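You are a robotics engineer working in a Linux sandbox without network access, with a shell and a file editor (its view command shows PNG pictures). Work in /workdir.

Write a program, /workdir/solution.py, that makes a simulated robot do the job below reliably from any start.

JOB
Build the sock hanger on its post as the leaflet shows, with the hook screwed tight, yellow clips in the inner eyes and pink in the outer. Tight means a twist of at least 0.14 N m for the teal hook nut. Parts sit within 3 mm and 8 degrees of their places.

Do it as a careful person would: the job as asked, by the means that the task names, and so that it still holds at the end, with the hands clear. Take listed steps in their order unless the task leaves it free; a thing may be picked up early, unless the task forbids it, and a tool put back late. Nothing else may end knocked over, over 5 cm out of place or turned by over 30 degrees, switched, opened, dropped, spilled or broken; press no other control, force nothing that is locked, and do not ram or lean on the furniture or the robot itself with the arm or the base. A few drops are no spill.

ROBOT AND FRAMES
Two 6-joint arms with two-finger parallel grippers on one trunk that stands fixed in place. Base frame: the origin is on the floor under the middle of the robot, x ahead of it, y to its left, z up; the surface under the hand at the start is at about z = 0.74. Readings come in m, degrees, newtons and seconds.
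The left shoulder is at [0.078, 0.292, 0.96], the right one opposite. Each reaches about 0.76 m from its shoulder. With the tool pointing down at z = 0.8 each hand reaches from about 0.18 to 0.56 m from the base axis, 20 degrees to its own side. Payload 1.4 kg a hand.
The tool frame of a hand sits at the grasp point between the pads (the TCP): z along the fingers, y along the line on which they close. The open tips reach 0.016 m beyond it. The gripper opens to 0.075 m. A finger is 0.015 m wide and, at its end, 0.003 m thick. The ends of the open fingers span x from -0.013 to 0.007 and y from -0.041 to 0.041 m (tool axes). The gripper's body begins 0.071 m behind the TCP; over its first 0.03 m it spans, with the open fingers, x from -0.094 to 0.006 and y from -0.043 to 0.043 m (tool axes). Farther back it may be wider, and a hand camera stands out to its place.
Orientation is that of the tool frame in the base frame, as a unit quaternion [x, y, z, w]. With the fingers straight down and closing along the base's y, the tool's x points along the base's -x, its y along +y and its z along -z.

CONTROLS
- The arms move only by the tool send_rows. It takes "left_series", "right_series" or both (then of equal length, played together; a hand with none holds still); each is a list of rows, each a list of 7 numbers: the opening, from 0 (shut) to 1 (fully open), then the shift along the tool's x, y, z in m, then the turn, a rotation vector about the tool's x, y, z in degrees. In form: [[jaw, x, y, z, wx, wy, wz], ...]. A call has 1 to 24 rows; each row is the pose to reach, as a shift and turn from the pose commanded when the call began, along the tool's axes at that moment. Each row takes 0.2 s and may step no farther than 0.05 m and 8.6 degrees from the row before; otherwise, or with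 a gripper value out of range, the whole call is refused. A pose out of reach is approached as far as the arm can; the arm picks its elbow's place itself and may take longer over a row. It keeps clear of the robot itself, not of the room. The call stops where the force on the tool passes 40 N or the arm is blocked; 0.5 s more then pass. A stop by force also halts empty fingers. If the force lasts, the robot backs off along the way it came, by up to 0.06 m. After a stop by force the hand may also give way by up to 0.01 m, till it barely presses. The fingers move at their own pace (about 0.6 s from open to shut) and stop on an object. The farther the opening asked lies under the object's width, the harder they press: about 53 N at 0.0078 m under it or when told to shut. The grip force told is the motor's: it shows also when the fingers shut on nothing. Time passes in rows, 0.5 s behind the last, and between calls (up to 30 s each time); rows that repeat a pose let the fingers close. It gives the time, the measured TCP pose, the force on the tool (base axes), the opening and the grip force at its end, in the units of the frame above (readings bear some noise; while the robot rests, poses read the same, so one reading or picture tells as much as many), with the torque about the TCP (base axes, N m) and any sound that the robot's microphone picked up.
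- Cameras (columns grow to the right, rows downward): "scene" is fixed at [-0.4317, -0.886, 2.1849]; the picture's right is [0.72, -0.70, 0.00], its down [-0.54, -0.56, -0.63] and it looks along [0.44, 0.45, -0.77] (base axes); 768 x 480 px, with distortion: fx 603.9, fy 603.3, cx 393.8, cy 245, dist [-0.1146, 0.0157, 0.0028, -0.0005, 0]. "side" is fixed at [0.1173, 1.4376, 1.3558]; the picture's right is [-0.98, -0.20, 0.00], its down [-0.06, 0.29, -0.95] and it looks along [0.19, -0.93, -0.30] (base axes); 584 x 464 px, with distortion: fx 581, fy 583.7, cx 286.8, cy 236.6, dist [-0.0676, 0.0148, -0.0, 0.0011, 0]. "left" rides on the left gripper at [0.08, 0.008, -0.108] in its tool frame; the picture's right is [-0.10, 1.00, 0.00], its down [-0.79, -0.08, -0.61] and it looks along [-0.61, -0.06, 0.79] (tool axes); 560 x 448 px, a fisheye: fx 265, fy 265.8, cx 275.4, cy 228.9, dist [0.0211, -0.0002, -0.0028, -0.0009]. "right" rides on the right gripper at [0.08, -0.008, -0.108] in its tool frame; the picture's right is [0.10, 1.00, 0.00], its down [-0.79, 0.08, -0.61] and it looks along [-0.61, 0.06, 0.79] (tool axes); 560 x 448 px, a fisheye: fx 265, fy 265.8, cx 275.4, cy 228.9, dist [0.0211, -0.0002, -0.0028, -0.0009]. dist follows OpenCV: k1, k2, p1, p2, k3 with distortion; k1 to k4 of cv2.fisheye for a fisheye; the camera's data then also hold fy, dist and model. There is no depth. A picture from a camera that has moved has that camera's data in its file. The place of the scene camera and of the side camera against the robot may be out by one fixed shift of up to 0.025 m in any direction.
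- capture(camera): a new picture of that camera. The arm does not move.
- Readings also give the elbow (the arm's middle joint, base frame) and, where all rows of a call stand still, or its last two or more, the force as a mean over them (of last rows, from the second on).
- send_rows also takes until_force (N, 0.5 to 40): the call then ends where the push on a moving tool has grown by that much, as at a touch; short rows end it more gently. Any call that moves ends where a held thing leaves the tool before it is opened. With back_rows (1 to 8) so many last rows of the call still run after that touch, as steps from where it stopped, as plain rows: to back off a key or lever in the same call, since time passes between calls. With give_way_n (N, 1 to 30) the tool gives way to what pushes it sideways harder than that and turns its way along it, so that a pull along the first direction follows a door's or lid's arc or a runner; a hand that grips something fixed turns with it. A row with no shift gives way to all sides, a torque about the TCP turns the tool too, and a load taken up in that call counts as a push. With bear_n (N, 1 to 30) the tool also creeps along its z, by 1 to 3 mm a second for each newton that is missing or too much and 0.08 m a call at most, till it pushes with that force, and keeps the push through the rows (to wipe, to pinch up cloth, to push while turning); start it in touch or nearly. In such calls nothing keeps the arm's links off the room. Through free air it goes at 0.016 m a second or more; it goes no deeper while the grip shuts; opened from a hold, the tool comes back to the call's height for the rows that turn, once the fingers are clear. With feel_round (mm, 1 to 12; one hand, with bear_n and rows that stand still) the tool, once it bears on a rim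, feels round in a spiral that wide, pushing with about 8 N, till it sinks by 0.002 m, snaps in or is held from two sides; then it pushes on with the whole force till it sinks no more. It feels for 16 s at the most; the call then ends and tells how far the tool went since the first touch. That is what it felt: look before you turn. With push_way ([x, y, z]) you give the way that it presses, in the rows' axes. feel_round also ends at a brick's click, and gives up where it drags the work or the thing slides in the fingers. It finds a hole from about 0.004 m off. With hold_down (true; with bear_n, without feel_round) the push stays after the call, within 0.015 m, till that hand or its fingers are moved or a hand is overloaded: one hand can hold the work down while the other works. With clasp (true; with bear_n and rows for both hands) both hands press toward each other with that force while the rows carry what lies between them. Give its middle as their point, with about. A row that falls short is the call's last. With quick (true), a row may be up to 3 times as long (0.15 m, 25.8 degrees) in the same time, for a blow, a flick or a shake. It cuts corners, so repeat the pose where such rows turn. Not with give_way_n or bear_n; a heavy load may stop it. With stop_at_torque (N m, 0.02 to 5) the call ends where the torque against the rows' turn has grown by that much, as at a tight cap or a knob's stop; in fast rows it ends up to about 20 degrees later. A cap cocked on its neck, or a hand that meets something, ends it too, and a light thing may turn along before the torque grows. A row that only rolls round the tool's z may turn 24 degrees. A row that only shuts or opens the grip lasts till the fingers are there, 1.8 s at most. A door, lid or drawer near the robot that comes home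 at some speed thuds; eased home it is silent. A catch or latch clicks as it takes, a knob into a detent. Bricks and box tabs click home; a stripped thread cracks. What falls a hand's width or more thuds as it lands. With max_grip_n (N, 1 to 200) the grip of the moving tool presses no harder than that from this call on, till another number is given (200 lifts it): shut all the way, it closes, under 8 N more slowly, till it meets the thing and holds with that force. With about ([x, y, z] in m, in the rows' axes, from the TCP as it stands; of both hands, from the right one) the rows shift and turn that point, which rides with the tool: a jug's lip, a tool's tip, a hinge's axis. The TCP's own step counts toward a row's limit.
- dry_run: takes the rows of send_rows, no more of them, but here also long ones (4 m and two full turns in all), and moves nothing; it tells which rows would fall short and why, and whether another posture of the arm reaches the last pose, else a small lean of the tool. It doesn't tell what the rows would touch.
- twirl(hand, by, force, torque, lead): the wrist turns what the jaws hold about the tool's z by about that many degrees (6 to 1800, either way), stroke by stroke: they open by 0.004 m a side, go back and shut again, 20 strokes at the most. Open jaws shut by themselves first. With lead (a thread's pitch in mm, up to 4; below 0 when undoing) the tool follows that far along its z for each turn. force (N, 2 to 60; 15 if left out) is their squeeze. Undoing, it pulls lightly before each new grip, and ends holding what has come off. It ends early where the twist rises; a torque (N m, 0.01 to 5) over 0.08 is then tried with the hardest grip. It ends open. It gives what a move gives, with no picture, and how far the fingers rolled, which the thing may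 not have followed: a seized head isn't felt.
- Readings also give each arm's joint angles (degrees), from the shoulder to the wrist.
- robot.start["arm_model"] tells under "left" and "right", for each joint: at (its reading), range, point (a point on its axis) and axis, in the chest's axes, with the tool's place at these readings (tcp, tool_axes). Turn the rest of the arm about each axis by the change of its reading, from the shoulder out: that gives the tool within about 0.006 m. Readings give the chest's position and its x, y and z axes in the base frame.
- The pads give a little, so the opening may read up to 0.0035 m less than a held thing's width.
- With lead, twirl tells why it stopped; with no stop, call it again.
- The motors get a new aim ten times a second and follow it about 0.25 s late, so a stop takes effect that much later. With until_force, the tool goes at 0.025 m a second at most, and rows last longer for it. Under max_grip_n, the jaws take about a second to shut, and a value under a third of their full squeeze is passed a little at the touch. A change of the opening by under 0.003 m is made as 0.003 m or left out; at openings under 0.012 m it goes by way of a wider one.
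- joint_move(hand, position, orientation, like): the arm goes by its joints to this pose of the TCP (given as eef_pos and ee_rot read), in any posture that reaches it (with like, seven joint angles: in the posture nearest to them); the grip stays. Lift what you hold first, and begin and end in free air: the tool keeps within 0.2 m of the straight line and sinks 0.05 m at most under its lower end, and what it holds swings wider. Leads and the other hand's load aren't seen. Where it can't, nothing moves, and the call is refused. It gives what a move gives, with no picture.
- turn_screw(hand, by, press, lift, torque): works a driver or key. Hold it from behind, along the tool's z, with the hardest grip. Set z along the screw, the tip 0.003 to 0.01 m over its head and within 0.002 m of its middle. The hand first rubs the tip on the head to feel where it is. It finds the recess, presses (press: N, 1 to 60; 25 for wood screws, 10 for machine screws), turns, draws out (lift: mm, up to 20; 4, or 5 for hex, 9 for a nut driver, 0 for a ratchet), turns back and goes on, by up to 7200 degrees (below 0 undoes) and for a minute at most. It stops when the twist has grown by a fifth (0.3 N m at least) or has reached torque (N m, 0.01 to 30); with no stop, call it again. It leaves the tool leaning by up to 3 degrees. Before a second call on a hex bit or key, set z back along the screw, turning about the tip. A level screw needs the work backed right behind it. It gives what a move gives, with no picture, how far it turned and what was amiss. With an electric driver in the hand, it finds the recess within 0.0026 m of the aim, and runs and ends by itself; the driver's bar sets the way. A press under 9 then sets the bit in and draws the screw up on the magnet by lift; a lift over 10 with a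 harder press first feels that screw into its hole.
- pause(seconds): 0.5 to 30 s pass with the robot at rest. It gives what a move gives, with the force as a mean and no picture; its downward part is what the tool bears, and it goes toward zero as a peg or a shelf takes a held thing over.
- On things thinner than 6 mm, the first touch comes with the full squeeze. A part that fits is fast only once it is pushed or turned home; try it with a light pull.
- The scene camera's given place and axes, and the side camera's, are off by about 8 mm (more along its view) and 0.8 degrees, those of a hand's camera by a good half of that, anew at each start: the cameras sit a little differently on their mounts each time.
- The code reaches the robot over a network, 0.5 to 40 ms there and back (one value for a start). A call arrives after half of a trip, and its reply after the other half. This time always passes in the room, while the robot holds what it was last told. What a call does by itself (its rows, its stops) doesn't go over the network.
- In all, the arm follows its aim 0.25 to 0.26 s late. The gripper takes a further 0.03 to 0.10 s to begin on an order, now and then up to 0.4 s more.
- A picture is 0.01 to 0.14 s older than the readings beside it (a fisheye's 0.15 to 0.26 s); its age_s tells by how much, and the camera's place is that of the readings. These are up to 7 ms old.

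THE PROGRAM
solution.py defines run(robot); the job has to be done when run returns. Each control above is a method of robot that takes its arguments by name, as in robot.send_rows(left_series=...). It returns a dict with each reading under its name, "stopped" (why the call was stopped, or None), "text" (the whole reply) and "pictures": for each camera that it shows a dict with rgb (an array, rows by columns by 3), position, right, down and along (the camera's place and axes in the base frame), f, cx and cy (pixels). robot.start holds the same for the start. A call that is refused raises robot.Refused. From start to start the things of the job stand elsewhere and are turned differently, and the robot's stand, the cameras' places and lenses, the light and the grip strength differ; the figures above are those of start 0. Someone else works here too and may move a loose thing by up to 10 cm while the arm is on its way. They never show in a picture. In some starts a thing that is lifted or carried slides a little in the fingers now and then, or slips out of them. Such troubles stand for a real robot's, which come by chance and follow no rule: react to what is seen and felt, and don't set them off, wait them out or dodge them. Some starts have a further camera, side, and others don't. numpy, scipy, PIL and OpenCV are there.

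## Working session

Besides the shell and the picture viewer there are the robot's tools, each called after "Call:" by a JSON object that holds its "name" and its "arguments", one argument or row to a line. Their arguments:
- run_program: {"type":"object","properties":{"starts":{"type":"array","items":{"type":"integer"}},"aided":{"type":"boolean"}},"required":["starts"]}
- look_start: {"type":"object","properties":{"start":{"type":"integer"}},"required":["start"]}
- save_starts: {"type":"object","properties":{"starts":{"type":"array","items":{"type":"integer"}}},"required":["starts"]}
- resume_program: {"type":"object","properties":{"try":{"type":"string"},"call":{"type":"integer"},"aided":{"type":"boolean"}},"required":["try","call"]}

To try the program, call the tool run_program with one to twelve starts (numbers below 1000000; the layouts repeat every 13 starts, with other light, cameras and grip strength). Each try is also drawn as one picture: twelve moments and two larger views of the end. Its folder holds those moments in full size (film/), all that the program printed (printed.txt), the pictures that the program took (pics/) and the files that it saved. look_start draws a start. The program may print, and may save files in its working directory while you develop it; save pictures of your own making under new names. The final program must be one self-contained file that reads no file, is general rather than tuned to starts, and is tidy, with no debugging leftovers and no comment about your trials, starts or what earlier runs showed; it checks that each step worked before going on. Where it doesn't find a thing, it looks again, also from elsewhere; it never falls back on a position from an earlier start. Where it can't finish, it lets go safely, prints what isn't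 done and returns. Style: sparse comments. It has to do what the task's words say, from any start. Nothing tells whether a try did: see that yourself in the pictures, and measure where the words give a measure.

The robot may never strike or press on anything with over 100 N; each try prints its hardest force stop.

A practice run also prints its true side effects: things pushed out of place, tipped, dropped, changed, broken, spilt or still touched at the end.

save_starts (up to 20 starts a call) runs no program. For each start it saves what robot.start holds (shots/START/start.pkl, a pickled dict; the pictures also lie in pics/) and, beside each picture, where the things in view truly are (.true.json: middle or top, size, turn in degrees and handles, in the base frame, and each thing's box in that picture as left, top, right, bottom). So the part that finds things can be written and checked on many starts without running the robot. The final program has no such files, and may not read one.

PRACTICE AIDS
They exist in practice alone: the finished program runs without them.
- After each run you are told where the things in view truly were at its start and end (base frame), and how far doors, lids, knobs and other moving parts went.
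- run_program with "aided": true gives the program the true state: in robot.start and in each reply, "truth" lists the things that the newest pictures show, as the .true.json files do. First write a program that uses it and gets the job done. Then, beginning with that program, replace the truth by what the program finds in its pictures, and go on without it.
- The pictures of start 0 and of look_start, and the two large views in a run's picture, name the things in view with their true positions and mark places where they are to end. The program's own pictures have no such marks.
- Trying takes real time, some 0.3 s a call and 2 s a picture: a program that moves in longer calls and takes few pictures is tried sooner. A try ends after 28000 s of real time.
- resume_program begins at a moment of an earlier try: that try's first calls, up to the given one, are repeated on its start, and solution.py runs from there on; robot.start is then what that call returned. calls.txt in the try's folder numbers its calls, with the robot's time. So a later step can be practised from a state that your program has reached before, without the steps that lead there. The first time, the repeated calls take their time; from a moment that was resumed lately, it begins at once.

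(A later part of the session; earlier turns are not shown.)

```bash
cd /workdir/src; cat d_view.py e_arm.py
```

```text
from c_models import *


# ---------------------------------------------------------------- pictures

PAINT = np.array([[120, 120, 120], [135, 127, 116], [205, 170, 125], [225, 225, 230], [45, 165, 175],
                  [230, 200, 40], [235, 135, 190], [30, 30, 33], [100, 100, 110]], float)


def tint(rgb):
    """Hue and saturation, and a little of the brightness: a measure that shade hardly changes."""
    light = rgb.mean(-1, keepdims=True)
    return (rgb - light) / (light + 25) + 0.05 * np.log(light + 25)


def contrast_table():
    """For each pair of colours, the mix of tints that steps by about one between them."""
    step = tint(PAINT)[:, None] - tint(PAINT)[None]
    for pair in ((WHITE, GREY), (BLACK, GREY), (BLACK, WHITE), (BLACK, ROOM)):
        for a, b in (pair, pair[::-1]):
            step[a, b] = step[a, b].mean()
    step[STEEL] = step[:, STEEL] = 0
    for colour in (GREY, WOOD, WHITE):
        step[colour, ROOM] = step[ROOM, colour] = 0
    return step / np.maximum((step ** 2).sum(-1, keepdims=True), 1e-9)


CONTRAST = contrast_table()


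class View:
    """One picture with its lens and the pose of its camera."""

    def __init__(self, picture):
        self.rgb = np.asarray(picture["rgb"], np.float32)
        self.focal = np.array([picture["f"], picture.get("fy", picture["f"])])
        self.middle = np.array([picture["cx"], picture["cy"]])
        self.dist = np.asarray(picture.get("dist", np.zeros(5)), float)
        self.fisheye = picture.get("model") == "fisheye"
        axes = np.column_stack([picture[name] for name in ("right", "down", "along")])
        self.pose = frame(picture["position"], Rotation.from_matrix(axes).as_matrix())
        self.mount, self.width = np.eye(4), 0.0
        self.white, self.grey = np.ones(3, np.float32), 130.0

    def bent(self, angle):
        return angle * np.polyval(np.r_[self.dist[3::-1], 1], angle ** 2)

    def pixels(self, local):
        if self.fisheye:
            side = np.hypot(local[..., :1], local[..., 1:2]) + 1e-12
            flat = local[..., :2] / side * self.bent(np.minimum(np.arctan2(side, local[..., 2:]), 1.6))
        else:
            flat = np.clip(local[..., :2] / np.maximum(local[..., 2:], 1e-3), -1.2, 1.2)
            flat = flat * np.polyval([self.dist[1], self.dist[0], 1], (flat ** 2).sum(-1, keepdims=True))
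        return flat * self.focal + self.middle

    def project(self, points):
        return self.pixels((points - self.pose[:3, 3]) @ self.pose[:3, :3])

    def rays(self, pixels):
        flat = (pixels - self.middle) / self.focal
        size = np.linalg.norm(flat, axis=-1, keepdims=True) + 1e-12
        true = size.copy()
        for _ in range(5):
            true += size - (self.bent(true) if self.fisheye
                            else true * np.polyval([self.dist[1], self.dist[0], 1], true ** 2))
        angle = true if self.fisheye else np.arctan(true)
        return np.concatenate([flat / size * np.sin(angle), np.cos(angle)], axis=-1) @ self.pose[:3, :3].T

    def on_level(self, pixels, z):
        rays = self.rays(pixels)
        return self.pose[:3, 3] + rays * ((z - self.pose[2, 3]) / np.minimum(rays[..., 2:], -1e-3))

    def inside(self, pixels, margin=4):
        ok = ((pixels > margin) & (pixels < np.array(self.rgb.shape[1::-1]) - 1 - margin)).all(-1)
        if self.fisheye:
            ok &= np.linalg.norm(pixels - self.middle, axis=-1) < 1.06 * self.focal[0] - margin
        return ok

    def sample(self, pixels, image=None):
        pixels = pixels.astype(np.float32)
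        return cv2.remap(self.rgb if image is None else image, pixels[..., 0], pixels[..., 1], cv2.INTER_LINEAR,
                         borderMode=cv2.BORDER_REPLICATE)

    @property
    def tool(self):
        return self.pose @ inv(self.mount)

    def render(self, items, step=3):
        """Distance, colour and item that each pixel should show, with the gripper in view."""
        height, width = self.rgb.shape[:2]
        pixels = np.stack(np.meshgrid(np.arange(0, width, step), np.arange(0, height, step)), -1) + (step - 1) / 2
        maps = Scene(items + gripper_items(self.tool, self.width)).cast(self.pose[:3, 3], self.rays(pixels.reshape(-1, 2)))
        maps[0][~self.inside(pixels, 1).ravel()] = 0
        return [m.reshape(pixels.shape[:2]).repeat(step, 0).repeat(step, 1)[:height, :width] for m in maps]

    def balance(self):
        """Takes the mat as the measure of colour cast and brightness."""
        mat = self.rgb[self.render(FIXED, 6)[1] == GREY]
        if len(mat) > 500:
            cast = np.median(mat, 0) / PAINT[GREY]
            self.white, self.grey = np.float32(cast / cast.mean()), np.percentile(mat[:, 1], 70)

    def mask(self, colour):
        r, g, b = np.moveaxis(cv2.GaussianBlur(self.rgb, (0, 0), 0.7) / self.white, -1, 0)
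        if colour == TEAL:
            return (g - r > 0.3 * g + 5) & (b - r > 0.25 * b + 5) & (b < 1.5 * g)
        if colour == PINK:
            return (r - g > 0.2 * r + 5) & (b - g > 0.1 * g + 3)
        if colour == WOOD:
            return (b < 0.8 * r) & (g < r) & (g > b)
        if colour == YELLOW:
            return (g - b > 0.3 * g + 6) & (g - b > 2.2 * (r - g)) & (r > 0.85 * g)
        return (b > 0.83 * r) & (g > 0.83 * r) & (r > 0.88 * g) & (g > 1.25 * self.grey)


class Outline:
    """The visible outline of some of a scene's items, with the picture's edge strength across it."""

    def __init__(self, view, scene, indices, span, most=900):
        self.view, self.span = view, span
        eye = view.pose[:3, 3]
        found = []
        for i in indices:
            shape, T = scene.items[i]
            sight = shape.edges[:, 0] - apply(inv(T), eye)
            keep = np.nonzero((sight * shape.edges[:, 2]).sum(1) * (sight * shape.edges[:, 3]).sum(1) < 0)[0]
            edges = shape.edges[keep] @ T[:3, :3].T
            edges[:, 0] += T[:3, 3]
            found.append((edges, shape.edge_colour[keep], np.full(len(keep), i), keep))
        edges, colour, item, number = map(np.concatenate, zip(*found))
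        points = edges[:, 0]
        pixels = view.project(points)
        normal = unit(view.project(points + 1e-4 * edges[:, 1]) - pixels)[:, ::-1] * [1, -1]
        outward = view.project(points + 1e-4 * (edges[:, 2] + edges[:, 3])) - pixels
        normal *= np.sign((normal * outward).sum(1))[:, None]
        keep = np.nonzero(view.inside(pixels))[0]
        keep = keep[::max(1, len(keep) // (2 * most))]
        probes = pixels[keep] + np.array([-0.3, -2.0, 0.6, 2.5])[:, None, None] * normal[keep]
        depth, seen, _ = (a.reshape(4, -1) for a in scene.cast(eye, view.rays(probes.reshape(-1, 2))))
        distance = np.linalg.norm(points[keep] - eye, axis=1)
        clear = ((seen[0] == colour[keep]) & (seen[1] == seen[0]) & (seen[2] == seen[3])
                 & (depth[0] > distance - 6 * MM) & (depth[2] > distance - 6 * MM)
                 & CONTRAST[colour[keep], seen[2]].any(1))
        keep, self.beyond = keep[clear], seen[2][clear]
        self.points, self.pixels, self.normal = points[keep], pixels[keep], normal[keep]
        self.item, self.colour, self.number = item[keep], colour[keep], number[keep]
        self.offsets = np.arange(-span, span + 0.01, 0.5 if span < 8 else 1.0)
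        self.strength, self.steep = self.profiles() if len(keep) else np.zeros((2, 0, len(self.offsets)))

    def profiles(self):
        """Across the outline: how far the colours step the expected way, and how steeply they change at all."""
        step = self.offsets[1] - self.offsets[0]
        taps = np.arange(-6, 7) * step
        offsets = np.arange(-self.span + taps[0], self.span - taps[0] + 0.01, step)
        spots = self.pixels[:, None] + offsets[:, None] * self.normal[:, None]
        across = self.normal[:, None, ::-1] * [0.9, -0.9]
        colours = (self.view.sample(spots + across) + self.view.sample(spots - across)) / 2

        def slope(values, width):
            kernel = -taps * np.exp(-0.5 * (taps / width) ** 2)
            return np.lib.stride_tricks.sliding_window_view(values, len(taps), axis=1) @ (kernel / kernel[:6].sum())

        strength = slope(np.einsum("nkc,nc->nk", tint(colours), CONTRAST[self.colour, self.beyond]), 1.3)
        change = slope(colours, 0.3 + 0.8 * step)
        steep = np.linalg.norm(change - 0.6 * change.mean(-1, keepdims=True), axis=-1)
        return strength * self.view.inside(spots[:, 6:-6], 2), steep

    def slopes(self, origin):
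        """Pixels that each point moves outward for a shift of the item and a turn about the origin."""
        shift = np.stack([((self.view.project(self.points + 1e-5 * e) - self.pixels) * self.normal).sum(1) / 1e-5
                          for e in np.eye(3)], axis=1)
        return np.hstack([shift, np.cross(self.points - origin, shift)])

    def matches(self, expected, width):
        """Offset of the best edge near the expected one, and how well it shows."""
        before, steep, after = self.steep[:, :-2], self.steep[:, 1:-1], self.steep[:, 2:]
        trust = ((steep >= before) & (steep > after)) * np.clip(self.strength[:, 1:-1] / 0.3 - 0.3, 0, 1)
        near = np.exp(-0.5 * ((self.offsets[1:-1] - expected[:, None]) / width) ** 2)
        best = np.arange(len(steep)), (trust * np.sqrt(steep) * near).argmax(1)
        curve = np.minimum(before[best] - 2 * steep[best] + after[best], -1e-9)
        fine = np.clip(0.5 * (before[best] - after[best]) / curve, -0.5, 0.5)
        return self.offsets[1:-1][best[1]] + fine * (self.offsets[1] - self.offsets[0]), trust[best]


def best_overlay(outlines, slopes, mean, cover, tries=1200):
    """The step that lays the outlines best on edges, searched within the given spread."""
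    rng = np.random.default_rng(0)
    weight = np.linalg.inv(cover)
    J = np.concatenate(slopes)
    offsets = outlines[0].offsets
    strength = np.clip(np.concatenate([o.strength for o in outlines]), -0.1, 0.5).astype(np.float32)
    pick = rng.permutation(len(J))[:260]
    J, strength = J[pick], np.pad(strength[pick], ((0, 0), (1, 1)))
    steps = rng.multivariate_normal(mean, cover, 2 * tries)
    for blur in (4.0, 3.0, 2.0, 1.5, 1.0):
        soft = cv2.GaussianBlur(strength, (0, 1), blur) * math.sqrt(blur)
        k = np.clip((steps @ J.T - offsets[0]) / (offsets[1] - offsets[0]) + 1.5, 0, len(offsets) + 1).astype(int)
        score = soft[np.arange(len(J)), k].mean(1) - 0.001 * ((steps - mean) @ weight * (steps - mean)).sum(1)
        best = steps[np.argsort(-score)[:30]]
        jitter = np.linalg.inv(J.T @ J / len(J) / (0.6 * blur) ** 2 + 4 * weight)
        steps = best[rng.integers(30, size=tries)] + rng.multivariate_normal(0 * mean, jitter, tries)
    return best[0]


def settle(outlines, slopes, mean, cover, step, widths):
    """Robust least squares for the step; also its covariance and the share of the outline that was found."""
    J, weight = np.concatenate(slopes), np.linalg.inv(cover)
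    noise = 0.5 ** 2 * (1 + len(J) / 60)
    for width in widths:
        offset, trust = map(np.concatenate, zip(*(o.matches(s @ step, width) for o, s in zip(outlines, slopes))))
        for _ in range(3):
            w = trust * np.maximum(1 - ((offset - J @ step) / (1.5 * width)) ** 2, 0) ** 2
            information = J.T @ (J * w[:, None]) / noise + weight
            step = np.linalg.solve(information, J.T @ (w * offset) / noise + weight @ mean)
    return step, np.linalg.inv(information), (trust > 0) & (abs(offset - J @ step) < 1.2)


class Fit:
    def __init__(self, pose, cover, hits):
        self.pose, self.cover, self.count = pose, cover, int(hits.sum())
        self.share = hits.mean() if len(hits) else 0.0


def align(trace, prior, cover, sign=1, start=None, spans=(30, 6, 3)):
    """The pose, near the prior, at which trace(pose, span) gives outlines that lie on the pictures' edges."""
    pose = prior if start is None else start
    fit = Fit(pose, cover, np.zeros(0, bool))
    for span in spans:
        outlines = trace(pose, span)
        slopes = [sign * o.slopes(pose[:3, 3]) for o in outlines]
        if sum(map(len, slopes)) < 8:
            return Fit(pose, cover, np.zeros(0, bool))
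        mean, step = gap(prior, pose), np.zeros(6)
        if span > 8:
            step = best_overlay(outlines, slopes, mean, cover)
        step, posterior, hits = settle(outlines, slopes, mean, cover, step, {6: (3, 2, 1.5), 3: (1.5, 1)}.get(span, (3, 2)))
        pose = nudged(pose, step)
        fit = Fit(pose, posterior, hits)
    return fit


def anneal(score, poses, schedule, rng, kept=40, tries=900, freedom=1):
    """Improves poses by trying ever smaller steps from the best ones; the best come first."""
    for shift, turn, blur in schedule:
        values = score(poses, blur)
        best = np.argsort(-values)[:kept]
        parents, values = poses[best], values[best]
        steps = rng.normal(size=(tries, 6)) * rng.uniform(0.3, 1.2, (tries, 1)) * np.sqrt(np.diag(spread(shift, turn)))
        poses = np.concatenate([parents, nudged(parents[rng.integers(len(parents), size=tries)], steps * freedom)])
    return parents, values
from d_view import *


# ---------------------------------------------------------------- one arm

OPENING = 0.075
FRICTION_LAG = np.radians([0.2, 0.78, 0.52, 0.5, 0.5, 0.35])


class Calibration:
    """Kalman filter for how the tool truly lies against the board, given the joint readings.

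    The state holds the shoulder's pose, the joints' offsets, sag and play, and what is left over near the last look.
    """

    LEFT_OVER = spread(0.7, 0.15)

    def __init__(self, hand, board):
        self.hand, self.shoulder = hand, inv(board) @ frame(SHOULDER[hand])
        self.state = np.r_[np.zeros(12), np.radians([0, 0, 0.3, 0.45, 1, 0, -0.2, -0.05, 0, -0.05, 0, -0.03]), np.zeros(6)]
        self.cover = block_diag(spread(20, (1, 1, 3)), np.diag(np.radians(
            [1, 2, 3, 3, 3, 3, 0.01, 0.15, 0.2, 0.4, 0.7, 0.01, 0.12, 0.06, 0.06, 0.1, 0.12, 0.12]) ** 2), self.LEFT_OVER)

    def base(self):
        return nudged(self.shoulder, self.state[:6]) @ frame(-SHOULDER[self.hand])

    def true_joints(self, q, way):
        q = q + self.state[6:12]
        return q + self.state[12:18] * weight_torques(self.hand, q) + self.state[18:24] * way

    def tool(self, q, way):
        return nudged(self.base() @ forward(self.hand, self.true_joints(q, way)), self.state[24:])

    def rough_joints(self, tools):
        return inverse(self.hand, inv(self.base()) @ tools) - self.state[6:12] - self.state[12:18] * [0, 8, 5, 0.5, 0, 0]

    def joints(self, tool, way):
        true = inverse(self.hand, inv(self.base()) @ nudged(tool, -self.state[24:]))
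        q = true - self.state[6:12]
        for _ in range(2):
            q = q + true - self.true_joints(q, way)
        return q

    def slopes(self, q, way, point):
        tip, base = self.tool(q, way)[:3, 3], self.base()
        J = np.kron(np.eye(2), base[:3, :3]) @ jacobian(self.hand, self.true_joints(q, way))
        load = weight_torques(self.hand, q + self.state[6:12])
        return lever(point - tip) @ np.hstack([lever(tip - apply(base, SHOULDER[self.hand])), J, J * load, J * way, np.eye(6)])

    def moved(self, angle):
        kept = np.r_[np.ones(24), np.full(6, math.exp(-angle / 0.5) * 0.97)]
        self.state *= kept
        self.cover *= np.outer(kept, kept)
        self.cover[24:, 24:] += (1 - kept[-1] ** 2) * self.LEFT_OVER

    def correct(self, H, step, posterior):
        prior = H @ self.cover @ H.T
        gain = self.cover @ H.T @ np.linalg.inv(prior)
        self.state += gain @ step
        self.cover -= gain @ (prior - posterior) @ gain.T


class Arm:
    def __init__(self, robot, hand):
        self.robot, self.hand = robot, hand
        self.q = read_joints(robot.start, hand)
        self.aim, self.way, self.lag = self.q.copy(), np.zeros(6), FRICTION_LAG.copy()
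        self.doubt = np.tile(np.diag(np.radians([0.4, 0.08]) ** 2), (6, 1, 1))
        self.reply, self.jaw, self.width = robot.start, 1.0, robot.start[hand + "_width"]
        self.mount = inv(forward(hand, self.q)) @ View(robot.start["pictures"][hand]).pose
        self.calibration = Calibration(hand, np.eye(4))
        self.held, self.hold = None, None

    @property
    def tool(self):
        return self.calibration.tool(self.q, self.way)

    def reading(self, name):
        return np.array(self.reply[f"{self.hand}_{name}"])

    def note(self, reply):
        q = read_joints(reply, self.hand)
        if abs(q - self.q).max() > 0.05 * DEG:
            self.calibration.moved(np.linalg.norm(q - self.q))
        self.reply, self.q, self.width = reply, q, reply[self.hand + "_width"]

    def picture(self):
        view = View(self.robot.capture(camera=self.hand)["pictures"][self.hand])
        view.pose, view.mount, view.width = self.tool @ self.mount, self.mount, self.width
        return view

    def send(self, aims, **options):
        """Play commanded joint angles as rows; False if the call was stopped."""
        poses = inv(forward(self.hand, self.aim)) @ forward(self.hand, np.array(aims))
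        rows = np.column_stack([np.full(len(poses), self.jaw), poses[:, :3, 3], rotvec(poses[:, :3, :3]) / DEG])
        self.note(self.robot.send_rows(**{self.hand + "_series": rows.tolist()}, **options))
        self.aim = np.array(aims[-1])
        if self.reply["stopped"] or {"bear_n", "give_way_n"} & set(options):
            self.aim = self.q.copy()
            self.doubt[:, 0, 0] = (0.6 * DEG) ** 2
        return not self.reply["stopped"]

    def follow(self, path, free=True, **options):
        """Run through joint readings, leading each joint by its friction."""
        start, aims, last, way = self.q, [self.aim], self.q, np.zeros(6)
        for q in path:
            moving = abs(q - last) > 0.06 * DEG
            way, last = np.where(moving, np.sign(q - last), way), np.where(moving, q, last)
            aim = q + self.lag * way
            step = gap(forward(self.hand, aim), forward(self.hand, aims[-1]))
            count = 1 + int(max(np.linalg.norm(step[:3]) / 0.046, np.linalg.norm(step[3:]) / (8 * DEG)))
            aims += list(np.linspace(aims[-1], aim, count + 1)[1:])
        self.way = np.where(way == 0, self.way, way)
        if not all(self.send(aims[i:i + 24], **options) for i in range(1, len(aims), 24)):
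            return False
        if free:
            self.learn_lag(way * (abs(self.q - start) > 0.15 * DEG), np.linalg.norm(self.q - start))
        return True

    def learn_lag(self, way, travel):
        """Small Kalman filters for each joint's lag and for the error in its commanded angle."""
        self.doubt += np.diag(np.radians([0.04, 0.01]) ** 2 + np.radians([0.4, 0.08]) ** 2 * min(travel, 1))
        for j in np.nonzero(way)[0]:
            H = np.array([1, -way[j]])
            gain = self.doubt[j] @ H / (H @ self.doubt[j] @ H + (0.16 * DEG) ** 2)
            step = gain * np.clip(self.q[j] - self.aim[j] + self.lag[j] * way[j], -DEG, DEG)
            self.aim[j] += step[0]
            self.lag[j] = np.clip(self.lag[j] + step[1], 0.5 * FRICTION_LAG[j], 1.5 * FRICTION_LAG[j])
            self.doubt[j] -= np.outer(gain, H @ self.doubt[j])

    def sweep(self, goal, pace=1.0):
        """Go to joint readings on a straight line among the joints."""
        poses = forward(self.hand, np.linspace(self.q, goal, 9))
        steps = np.array([gap(b, a) for a, b in zip(poses, poses[1:])])
        length = np.maximum(np.linalg.norm(steps[:, :3], axis=1) / 0.04, np.linalg.norm(steps[:, 3:], axis=1) / (7.5 * DEG))
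        count = 1 + int(8 * length.max() / pace)
        shares = np.interp(np.arange(1, count + 3), [0, 1, count + 1, count + 2], [0, 0.3, count - 0.3, count]) / count
        return self.follow(self.q + shares[:, None] * (goal - self.q))

    def glide(self, goal, pace=15 * MM, free=True, **options):
        """Take the tool straight to a pose, slowing down at the end."""
        start = self.tool
        step = gap(goal, start)
        length = max(np.linalg.norm(step[:3]), np.linalg.norm(step[3:]) * 0.15, 1e-6)
        left = [0.0]
        while left[-1] + min(pace, 1.2 * MM + 0.8 * left[-1]) < length:
            left.append(left[-1] + min(pace, 1.2 * MM + 0.8 * left[-1]))
        change = self.calibration.joints(goal, self.way) - self.calibration.joints(nudged(goal, -step * 0.2), self.way)
        way = np.where(abs(change) > 0.012 * DEG, np.sign(change), self.way)
        path = [self.calibration.joints(nudged(goal, -step * rest / length), way) for rest in left[::-1]]
        return self.follow(path, free, **options)

    def set_jaw(self, width, **options):
        jaw, self.jaw = self.jaw, float(np.clip(width / OPENING, 0, 1))
        if jaw != self.jaw:
            self.send([self.aim], **options)
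```

```bash
cd /workdir/src; cat f_world.py h_job.py dbg.py
```

```text
from e_arm import *


# ---------------------------------------------------------------- where things are

def floor_spots(xs, ys):
    """Points of the fixed things, as seen from far above, and their colours."""
    eye = 10 * EZ
    rays = unit(np.array([(x, y, MAT_TOP) for x in xs for y in ys]) * MM - eye)
    depth, colour, _ = Scene(FIXED).cast(eye, rays)
    return eye + rays * np.where(colour == ROOM, -(eye[2] - TABLE_TOP * MM) / rays[:, 2], depth)[:, None], colour


def find_mount(views):
    """The camera's pose on the hand, from the outline of the fingers at several openings."""
    def trace(pose, span):
        for view in views:
            view.pose = pose
        return [Outline(view, Scene(gripper_items(np.eye(4), view.width)), [0, 1], span) for view in views]

    return align(trace, views[0].mount, spread(3.5, 0.25), -1, spans=(30, 6, 3, 3))


def rough_camera(view, cover, rng):
    """The camera pose from which floor, table and mat lie as the picture shows them."""
    spots, colour = floor_spots(np.arange(-295, 180, 30), np.arange(-570, 571, 30))
    expected = [np.select([colour == WOOD, colour == ROOM], [1, floor], mat) for floor, mat in ((0, 0.4), (0.3, 0))]
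    images = [np.clip(view.rgb @ np.float32([1, 1, -2]), 0, 110), view.rgb[..., 0]]
    shown = (view.render([])[0] > 0.3).astype(np.float32)

    def score(poses, blur):
        pixels = view.pixels(apply(inv(poses), spots))
        weight = view.sample(pixels, shown) * view.inside(pixels) + 1e-6
        total = 0
        for image, model in zip(images, expected):
            pair = [view.sample(pixels, cv2.GaussianBlur(image, (0, 0), blur)), model + 0 * weight]
            pair = [v - np.average(v, axis=1, weights=weight)[:, None] for v in pair]
            sums = [(weight * pair[i] * pair[j]).sum(1) for i, j in ((0, 1), (0, 0), (1, 1))]
            total = total + sums[0] / np.sqrt(sums[1] * sums[2] + 1e-9)
        return total * weight.mean(1) ** 0.3

    poses = nudged(view.pose, rng.multivariate_normal(np.zeros(6), cover, 3000))
    return anneal(score, poses, [(25, 2, 6), (15, 1.5, 5), (10, 1, 4), (6, 0.7, 3), (4, 0.4, 2)], rng, tries=600)[0][0]


LEVEL, FREE = np.array([1, 1, 0, 0, 0, 1]), np.ones(6)


def doubt(kind, pose, shift, turn):
    """Covariance of a part's pose; a round one may have any turn about its own axis."""
    own = np.r_[0, 0, 0, pose[:3, 2]] * 25 * DEG * kind.round
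    return spread(shift, turn) + np.outer(own, own)


def apart(kind, first, second):
    """How far two poses of a part differ, at the worst of its points."""
    points = kind.core[:6] * ([0, 0, 1] if kind.round else [1, 0, 0] if kind is ARM else 1)
    points = points + ARM_THICK / 2 * MM * EZ * (kind is ARM)
    return np.linalg.norm(apply(first - second, points), axis=-1).max(-1)


class Part:
    def __init__(self, kind, pose, cover):
        self.kind, self.pose, self.cover = kind, pose, cover
        self.done = False

    @property
    def item(self):
        return self.kind.shape, self.pose

    @property
    def centre(self):
        return apply(self.pose, self.kind.centre)


class Evidence:
    """The pixels of a colour in one picture that no known thing accounts for."""

    def __init__(self, world, view, colour, without):
        self.view = view
        depth, painted, _ = view.render(world.items(without))
        rows, columns = np.nonzero(view.mask(colour))
        shown = np.zeros(depth.shape, np.uint8)
        shown[rows, columns] = 1
        foreign = (painted == ROOM) | (depth == 0) | (cv2.dilate(np.uint8(painted == colour), np.ones((7, 7))) > 0)
        foreign[rows, columns] |= world.from_leaflet(view.on_level(np.column_stack([columns, rows]), TABLE_TOP * MM)) < -8 * MM
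        self.spare = cv2.morphologyEx(shown * ~foreign, cv2.MORPH_OPEN, np.ones((2, 2)))
        self.outside = cv2.distanceTransform(1 - self.spare, cv2.DIST_L2, 3)
        unclear = np.where(shown, foreign, view.rgb.mean(-1) < 0.55 * view.grey)
        self.depth = np.float32(np.where(unclear, 0, np.minimum(depth, 9)))

    def score(self, points, blur):
        view = self.view
        pixels = view.project(points)
        value = np.maximum(1 - view.sample(pixels, self.outside) / blur, -1)
        seen = np.linalg.norm(points - view.pose[:3, 3], axis=-1) < view.sample(pixels, self.depth) + 4 * MM
        return np.where(seen & view.inside(pixels), value, 0).mean(1)

    def tally(self, kind, pose):
        """Of the pixels that the part would cover: how many show its colour, and how many clearly don't."""
        view = self.view
        corners = view.project(apply(pose, kind.skin))
        low, high = np.maximum(corners.min(0), 0).astype(int), np.minimum(corners.max(0) + 1, self.depth.shape[::-1]).astype(int)
        x, y = (a.ravel() for a in np.meshgrid(np.arange(low[0], high[0]), np.arange(low[1], high[1])))
        depth, colour, _ = Scene([(kind.shape, pose)]).cast(view.pose[:3, 3], view.rays(np.column_stack([x, y])))
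        outside = self.outside[y, x][(depth < self.depth[y, x] + 2 * MM) & (colour == kind.colour)]
        return np.array([(outside == 0).sum(), (outside > 1.5).sum()])

    def guesses(self, kind, count, tumbled, rng):
        """Poses that put some point of the part on a spare pixel."""
        pixels = np.argwhere(self.spare)[:, ::-1]
        if len(pixels) < 10:
            return np.zeros((0, 4, 4))
        poses = spin(EZ, rng.uniform(0, 2 * math.pi, count)) @ kind.rests[rng.integers(len(kind.rests), size=count)]
        floor = rng.choice([TABLE_TOP, MAT_TOP, MAT_TOP, RAIL_TOP if kind is ARM else MAT_TOP], count)
        if tumbled:
            poses[::2, :3, :3] = Rotation.random(len(poses[::2]), rng).as_matrix()
            floor = TABLE_TOP + 100 * rng.random(count) ** 2
        anchors = np.einsum("nij,nj->ni", poses[:, :3, :3], kind.core[rng.integers(len(kind.core), size=count)])
        heights = floor * MM + poses[:, 2, 3] + anchors[:, 2]
        poses[:, :3, 3] = self.view.on_level(pixels[rng.integers(len(pixels), size=count)], heights[:, None]) - anchors
        return poses


class World:
    """The parts that were found, and how far back the table is known to be bare, in the board's frame."""

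    BACK = np.stack(np.meshgrid(np.arange(175, 300, 5), np.arange(-500, 501, 20), TABLE_TOP), -1)[:, :, 0] * MM

    def __init__(self):
        self.parts, self.rng = [], np.random.default_rng(0)
        self.bare = np.zeros(self.BACK.shape[:2], bool)
        self.foot = self.BACK[:, 0, 0]

    def items(self, without=None):
        return FIXED + [part.item for part in self.parts if part is not without]

    def scene(self, view, first=(), without=None):
        return Scene(list(first) + self.items(without) + gripper_items(view.tool, view.width))

    def note_table(self, view):
        pixels = view.project(self.BACK)
        plain = cv2.erode(np.float32(view.mask(WOOD) | view.mask(TEAL)), np.ones((2, 2)))
        self.bare |= view.inside(pixels) & (view.sample(pixels, plain) > 0.4)
        clear = np.cumprod(self.bare, axis=1).sum(1)
        self.foot = self.BACK[0, 0, 0] + 5 * MM * minimum_filter1d(clear, 5)

    def from_leaflet(self, points):
        """Distance from the leaflet, which leans back from where the bare table ends."""
        return np.interp(points[..., 1], self.BACK[:, 0, 1], self.foot) + 0.3 * (points[..., 2] - TABLE_TOP * MM) - points[..., 0]

    def distance(self, points, without=None, far=15 * MM):
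        """Signed distance of points from all things, up to a limit."""
        flat = points.reshape(-1, 3)
        result = np.minimum(self.from_leaflet(flat), far)
        for shape, T in self.items(without):
            corners = apply(T, list(itertools.product(*zip(shape.low, shape.high))))
            near = within(flat, corners.min(0) - far, corners.max(0) + far)
            result[near] = np.minimum(result[near], shape.distance(apply(inv(T), flat[near]), far))
        return result.reshape(points.shape[:-1])

    def place_camera(self, view, prior, cover, held=None, **options):
        """Fits the camera's pose to the outline of the board and the hub."""
        hold = held and inv(view.pose) @ held.pose

        def trace(pose, span):
            view.pose = pose
            if held:
                held.pose = pose @ hold
            return [Outline(view, self.scene(view), [0, 1], span)]

        return align(trace, prior, cover, -1, **options)

    def fit(self, kind, views, prior, cover, without=None, **options):
        """Fits a part's pose to its outline."""
        def trace(pose, span):
            return [Outline(view, self.scene(view, [(kind.shape, pose)], without), [0], span, 300) for view in views]

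        return align(trace, prior, cover, **options)

    def search(self, kind, views, without=None):
        """The best fit of one more part of this kind to pictures from several sides, or None."""
        evidence = [Evidence(self, view, kind.colour, without) for view in views]

        def score(poses, blur):
            points = apply(poses, kind.core)
            sunk = np.maximum(TABLE_TOP * MM - points[..., 2].min(1), 0) / (15 * MM)
            return sum(e.score(points, blur) - sunk for e in evidence) - 9 * ~on_table(poses[:, :3, 3])

        seats = np.concatenate([kind.stows, PLACES[kind]])
        trials = [(pose, 1.5, 1.5, 1.15) for pose in seats[score(seats, 3) > 0.15]]
        for freedom, shift, turn, favour in ((LEVEL, (3, 3, 0.8), (2, 2, 6), 1.0), (FREE, 3, 6, 0.85)):
            poses = np.concatenate([e.guesses(kind, 5000 // len(views), freedom is FREE, self.rng) for e in evidence])
            poses = poses[np.argsort(-score(poses, 5))[:400]] if len(poses) else poses
            for _ in range(3):
                if len(poses):
                    near = apart(kind, poses, poses[0]) < 25 * MM
                    best, values = anneal(score, poses[near], [(6, 10, 5), (4, 7, 3), (2.5, 4, 2), (1.5, 3, 1.5), (1, 1, 1)],
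                                          self.rng, 20, 300, freedom)
                    poses = poses[~near]
                    trials += [(best[0], shift, turn, favour)] if values[0] > 0.2 else []
        best, most = None, 0
        for pose, shift, turn, favour in trials:
            fit = self.fit(kind, views, pose, doubt(kind, pose, shift, turn), without, spans=(9, 6, 3))
            shown, missing = sum(e.tally(kind, fit.pose) for e in evidence)
            room = self.distance(apply(fit.pose, kind.skin), without).min()
            value = (shown - 2 * missing) * favour * math.sqrt(fit.share) * (1 if favour > 1 or abs(room) < 3 * MM else 0.7)
            if value > most and shown > 100 and fit.share > 0.5 and fit.count > 25:
                best, most = fit, value
        return best


def on_table(points):
    return (points[:, 0] > -0.24) & (points[:, 0] < 0.3) & (abs(points[:, 1]) < 0.53)
from g_plan import *
from dbg import *  # dbg


# ---------------------------------------------------------------- seeing and moving

PARKED = {"left": np.radians([50, 5, 88, 78, 0, 0]), "right": np.radians([-50, 5, 88, 78, 0, 0])}
SURVEY = np.array([(-40, -330, 770), (-40, -200, 770), (-70, 260, 760), (50, 350, 760)]) * MM
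AROUND_SPOT = np.array([(x, y, 0) for x in (-50, -15, 15, 50) for y in (-40, 0, 40)]) * MM


class Mishap(Exception):
    pass


class Worker:
    """Finds the board and the parts, and moves the hands among them."""

    def __init__(self, robot):
        self.robot, self.world = robot, World()
        self.arms = [Arm(robot, hand) for hand in HANDS]
        self.planner = Planner(self.world, self.arms)

    def park(self, arm):
        if abs(arm.q - PARKED[arm.hand]).max() > 4 * DEG:
            self.travel(arm, PARKED[arm.hand])

    def travel(self, arm, joints):
        corners = self.planner.route(arm, joints)
        if corners is None:
            raise Mishap("no clear way for the hand")
        for corner in corners:
            if not arm.sweep(corner, 0.7 if arm.held else 1.0):
                raise Mishap(f"the hand was stopped: {arm.reply['stopped']}")

    def go(self, arm, joints):
        self.park(self.arms[arm is self.arms[0]])
        self.travel(arm, joints)

    def look(self, arm, view=None, start=None):
        """A picture whose camera is placed against the board; it also corrects the arm's calibration."""
        view, calibration = view or arm.picture(), arm.calibration
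        view.mount, view.pose = arm.mount, arm.tool @ arm.mount
        prior = view.pose
        if arm.held:
            arm.held.pose = arm.tool @ arm.hold
        H = calibration.slopes(arm.q, arm.way, prior[:3, 3])
        cover = H @ calibration.cover @ H.T
        span = np.clip(800 * math.sqrt(np.trace(cover[:3, :3]) / 0.2 ** 2 + np.trace(cover[3:, 3:])), 9, 30)
        fit = self.world.place_camera(view, prior, cover, arm.held, start=start, spans=(round(span), 6, 3)[start is not None:])
        log("look", arm.hand[0], "%.2f" % fit.share, fit.count, "span %d" % span, gap(fit.pose @ inv(arm.mount), arm.tool) / U)  # dbg
        view.placed = fit.share > 0.5 and fit.count > 20
        if view.placed:
            calibration.correct(H, gap(fit.pose, prior), fit.cover)
        view.pose = arm.tool @ arm.mount
        if arm.held:
            arm.held.pose = arm.tool @ arm.hold
        view.balance()
        self.world.note_table(view)
        keep(view)  # dbg
        return view

    def wake(self):
        """Calibrates each hand's camera on its fingers and finds the board with it."""
        for arm in self.arms:
            tool = forward(arm.hand, arm.q)
            if tool[2, 3] < 0.97:
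                arm.sweep(inverse(arm.hand, shifted(tool, [-0.02, 0, 0.99 - tool[2, 3]])))
        self.arms[0].sweep(PARKED["left"])
        board, cover = frame([0.48, -0.2, 0]), spread((70, 90, 8), (1, 1, 5))
        for arm, sides in zip(self.arms[::-1], ((-0.3, -0.18, -0.4), (0.08, 0.2, 0.03))):
            for y in sides:
                arm.sweep(inverse(arm.hand, tool_pose([0.36, y, 0.97], 0, 5 * DEG)))
                views = []
                for width in (12 * MM, 40 * MM, OPENING):
                    arm.set_jaw(width)
                    views.append(arm.picture())
                arm.mount = find_mount(views).pose
                arm.calibration = Calibration(arm.hand, board)
                arm.calibration.cover[:6, :6] = cover
                if self.find_board(arm, views[-1]):
                    break
            else:
                raise Mishap("the work board was not found")
            board, cover = inv(arm.calibration.base()), spread((30, 30, 8), (1, 1, 5))
            arm.sweep(PARKED[arm.hand])

    def find_board(self, arm, view):
        view.mount, view.pose = arm.mount, arm.tool @ arm.mount
        H = arm.calibration.slopes(arm.q, arm.way, view.pose[:3, 3])
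        rough, fits = rough_camera(view, H @ arm.calibration.cover @ H.T, self.world.rng), []
        for shift in sorted(range(-280, 281, 35), key=abs):
            fits.append(self.world.place_camera(view, shifted(rough, shift * MM * EY), spread(12, 2.5)))
            if fits[-1].share > 0.76:
                break
        best = max(fits, key=lambda fit: fit.share * (fit.count > 150))
        log("board", [round(f.share, 2) for f in fits], best.count)  # dbg
        return best.share > 0.66 and self.look(arm, view, best.pose).placed

    def inspect(self, points, count, arms=None, without=None, reach=0.22):
        """Pictures of some points from different sides."""
        views = []
        for _ in range(count):
            arm, joints = self.planner.viewpoint(arms or self.arms, points, views, without, reach)
            if arm:
                arms = [arm]
                arm.set_jaw(OPENING)
                self.go(arm, joints)
                views.append(self.look(arm))
        return views

    def missing(self, kind):
        return kind.count - sum(part.kind is kind for part in self.world.parts)

    def discover(self, views):
        for kind in KINDS:
            while self.missing(kind):
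                fit = self.world.search(kind, views)
                if fit is None:
                    break
                self.world.parts.append(Part(kind, fit.pose, fit.cover))
                log("found", kind.name, show(fit.pose), "%.2f" % fit.share, fit.count)  # dbg

    def survey(self):
        """Looks over the board until every part is found."""
        views = []
        spots = SURVEY
        for _ in range(4):
            for spot in spots:
                views += self.inspect(spot + AROUND_SPOT, 2)
            self.discover(views[-12:])
            if not any(map(self.missing, KINDS)):
                return
            spots = SURVEY + self.world.rng.uniform(-1, 1, SURVEY.shape) * [0.1, 0.1, 0]
from a_geom import *
import pickle,time,copy,os
np.set_printoptions(precision=1,suppress=True,linewidth=200)
U=np.r_[[MM]*3,[DEG]*3]
KEPT=[];T0=time.time();CLOCK=[None]
def log(*a):
    with open('log.txt','a') as f: print('%4d'%(time.time()-T0),CLOCK[0]() if CLOCK[0] else '',*a,file=f)
def show(T): return '%s z%s x%s'%((T[:3,3]/MM).round(1),np.array2string(T[:3,2],precision=2),np.array2string(T[:3,0],precision=2))
def desc(T): return 'at %s tilt %.0f head %.0f'%((T[:3,3]/MM).round(),math.acos(min(1,-T[2,2]))/DEG,math.atan2(-T[0,1],T[1,1])/DEG)
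def keep(v):
    v=copy.copy(v);v.rgb=v.rgb.astype(np.uint8);os.makedirs('views',exist_ok=True);KEPT.append(0);pickle.dump(v,open('views/%03d.pkl'%(len(KEPT)-1),'wb'))
```

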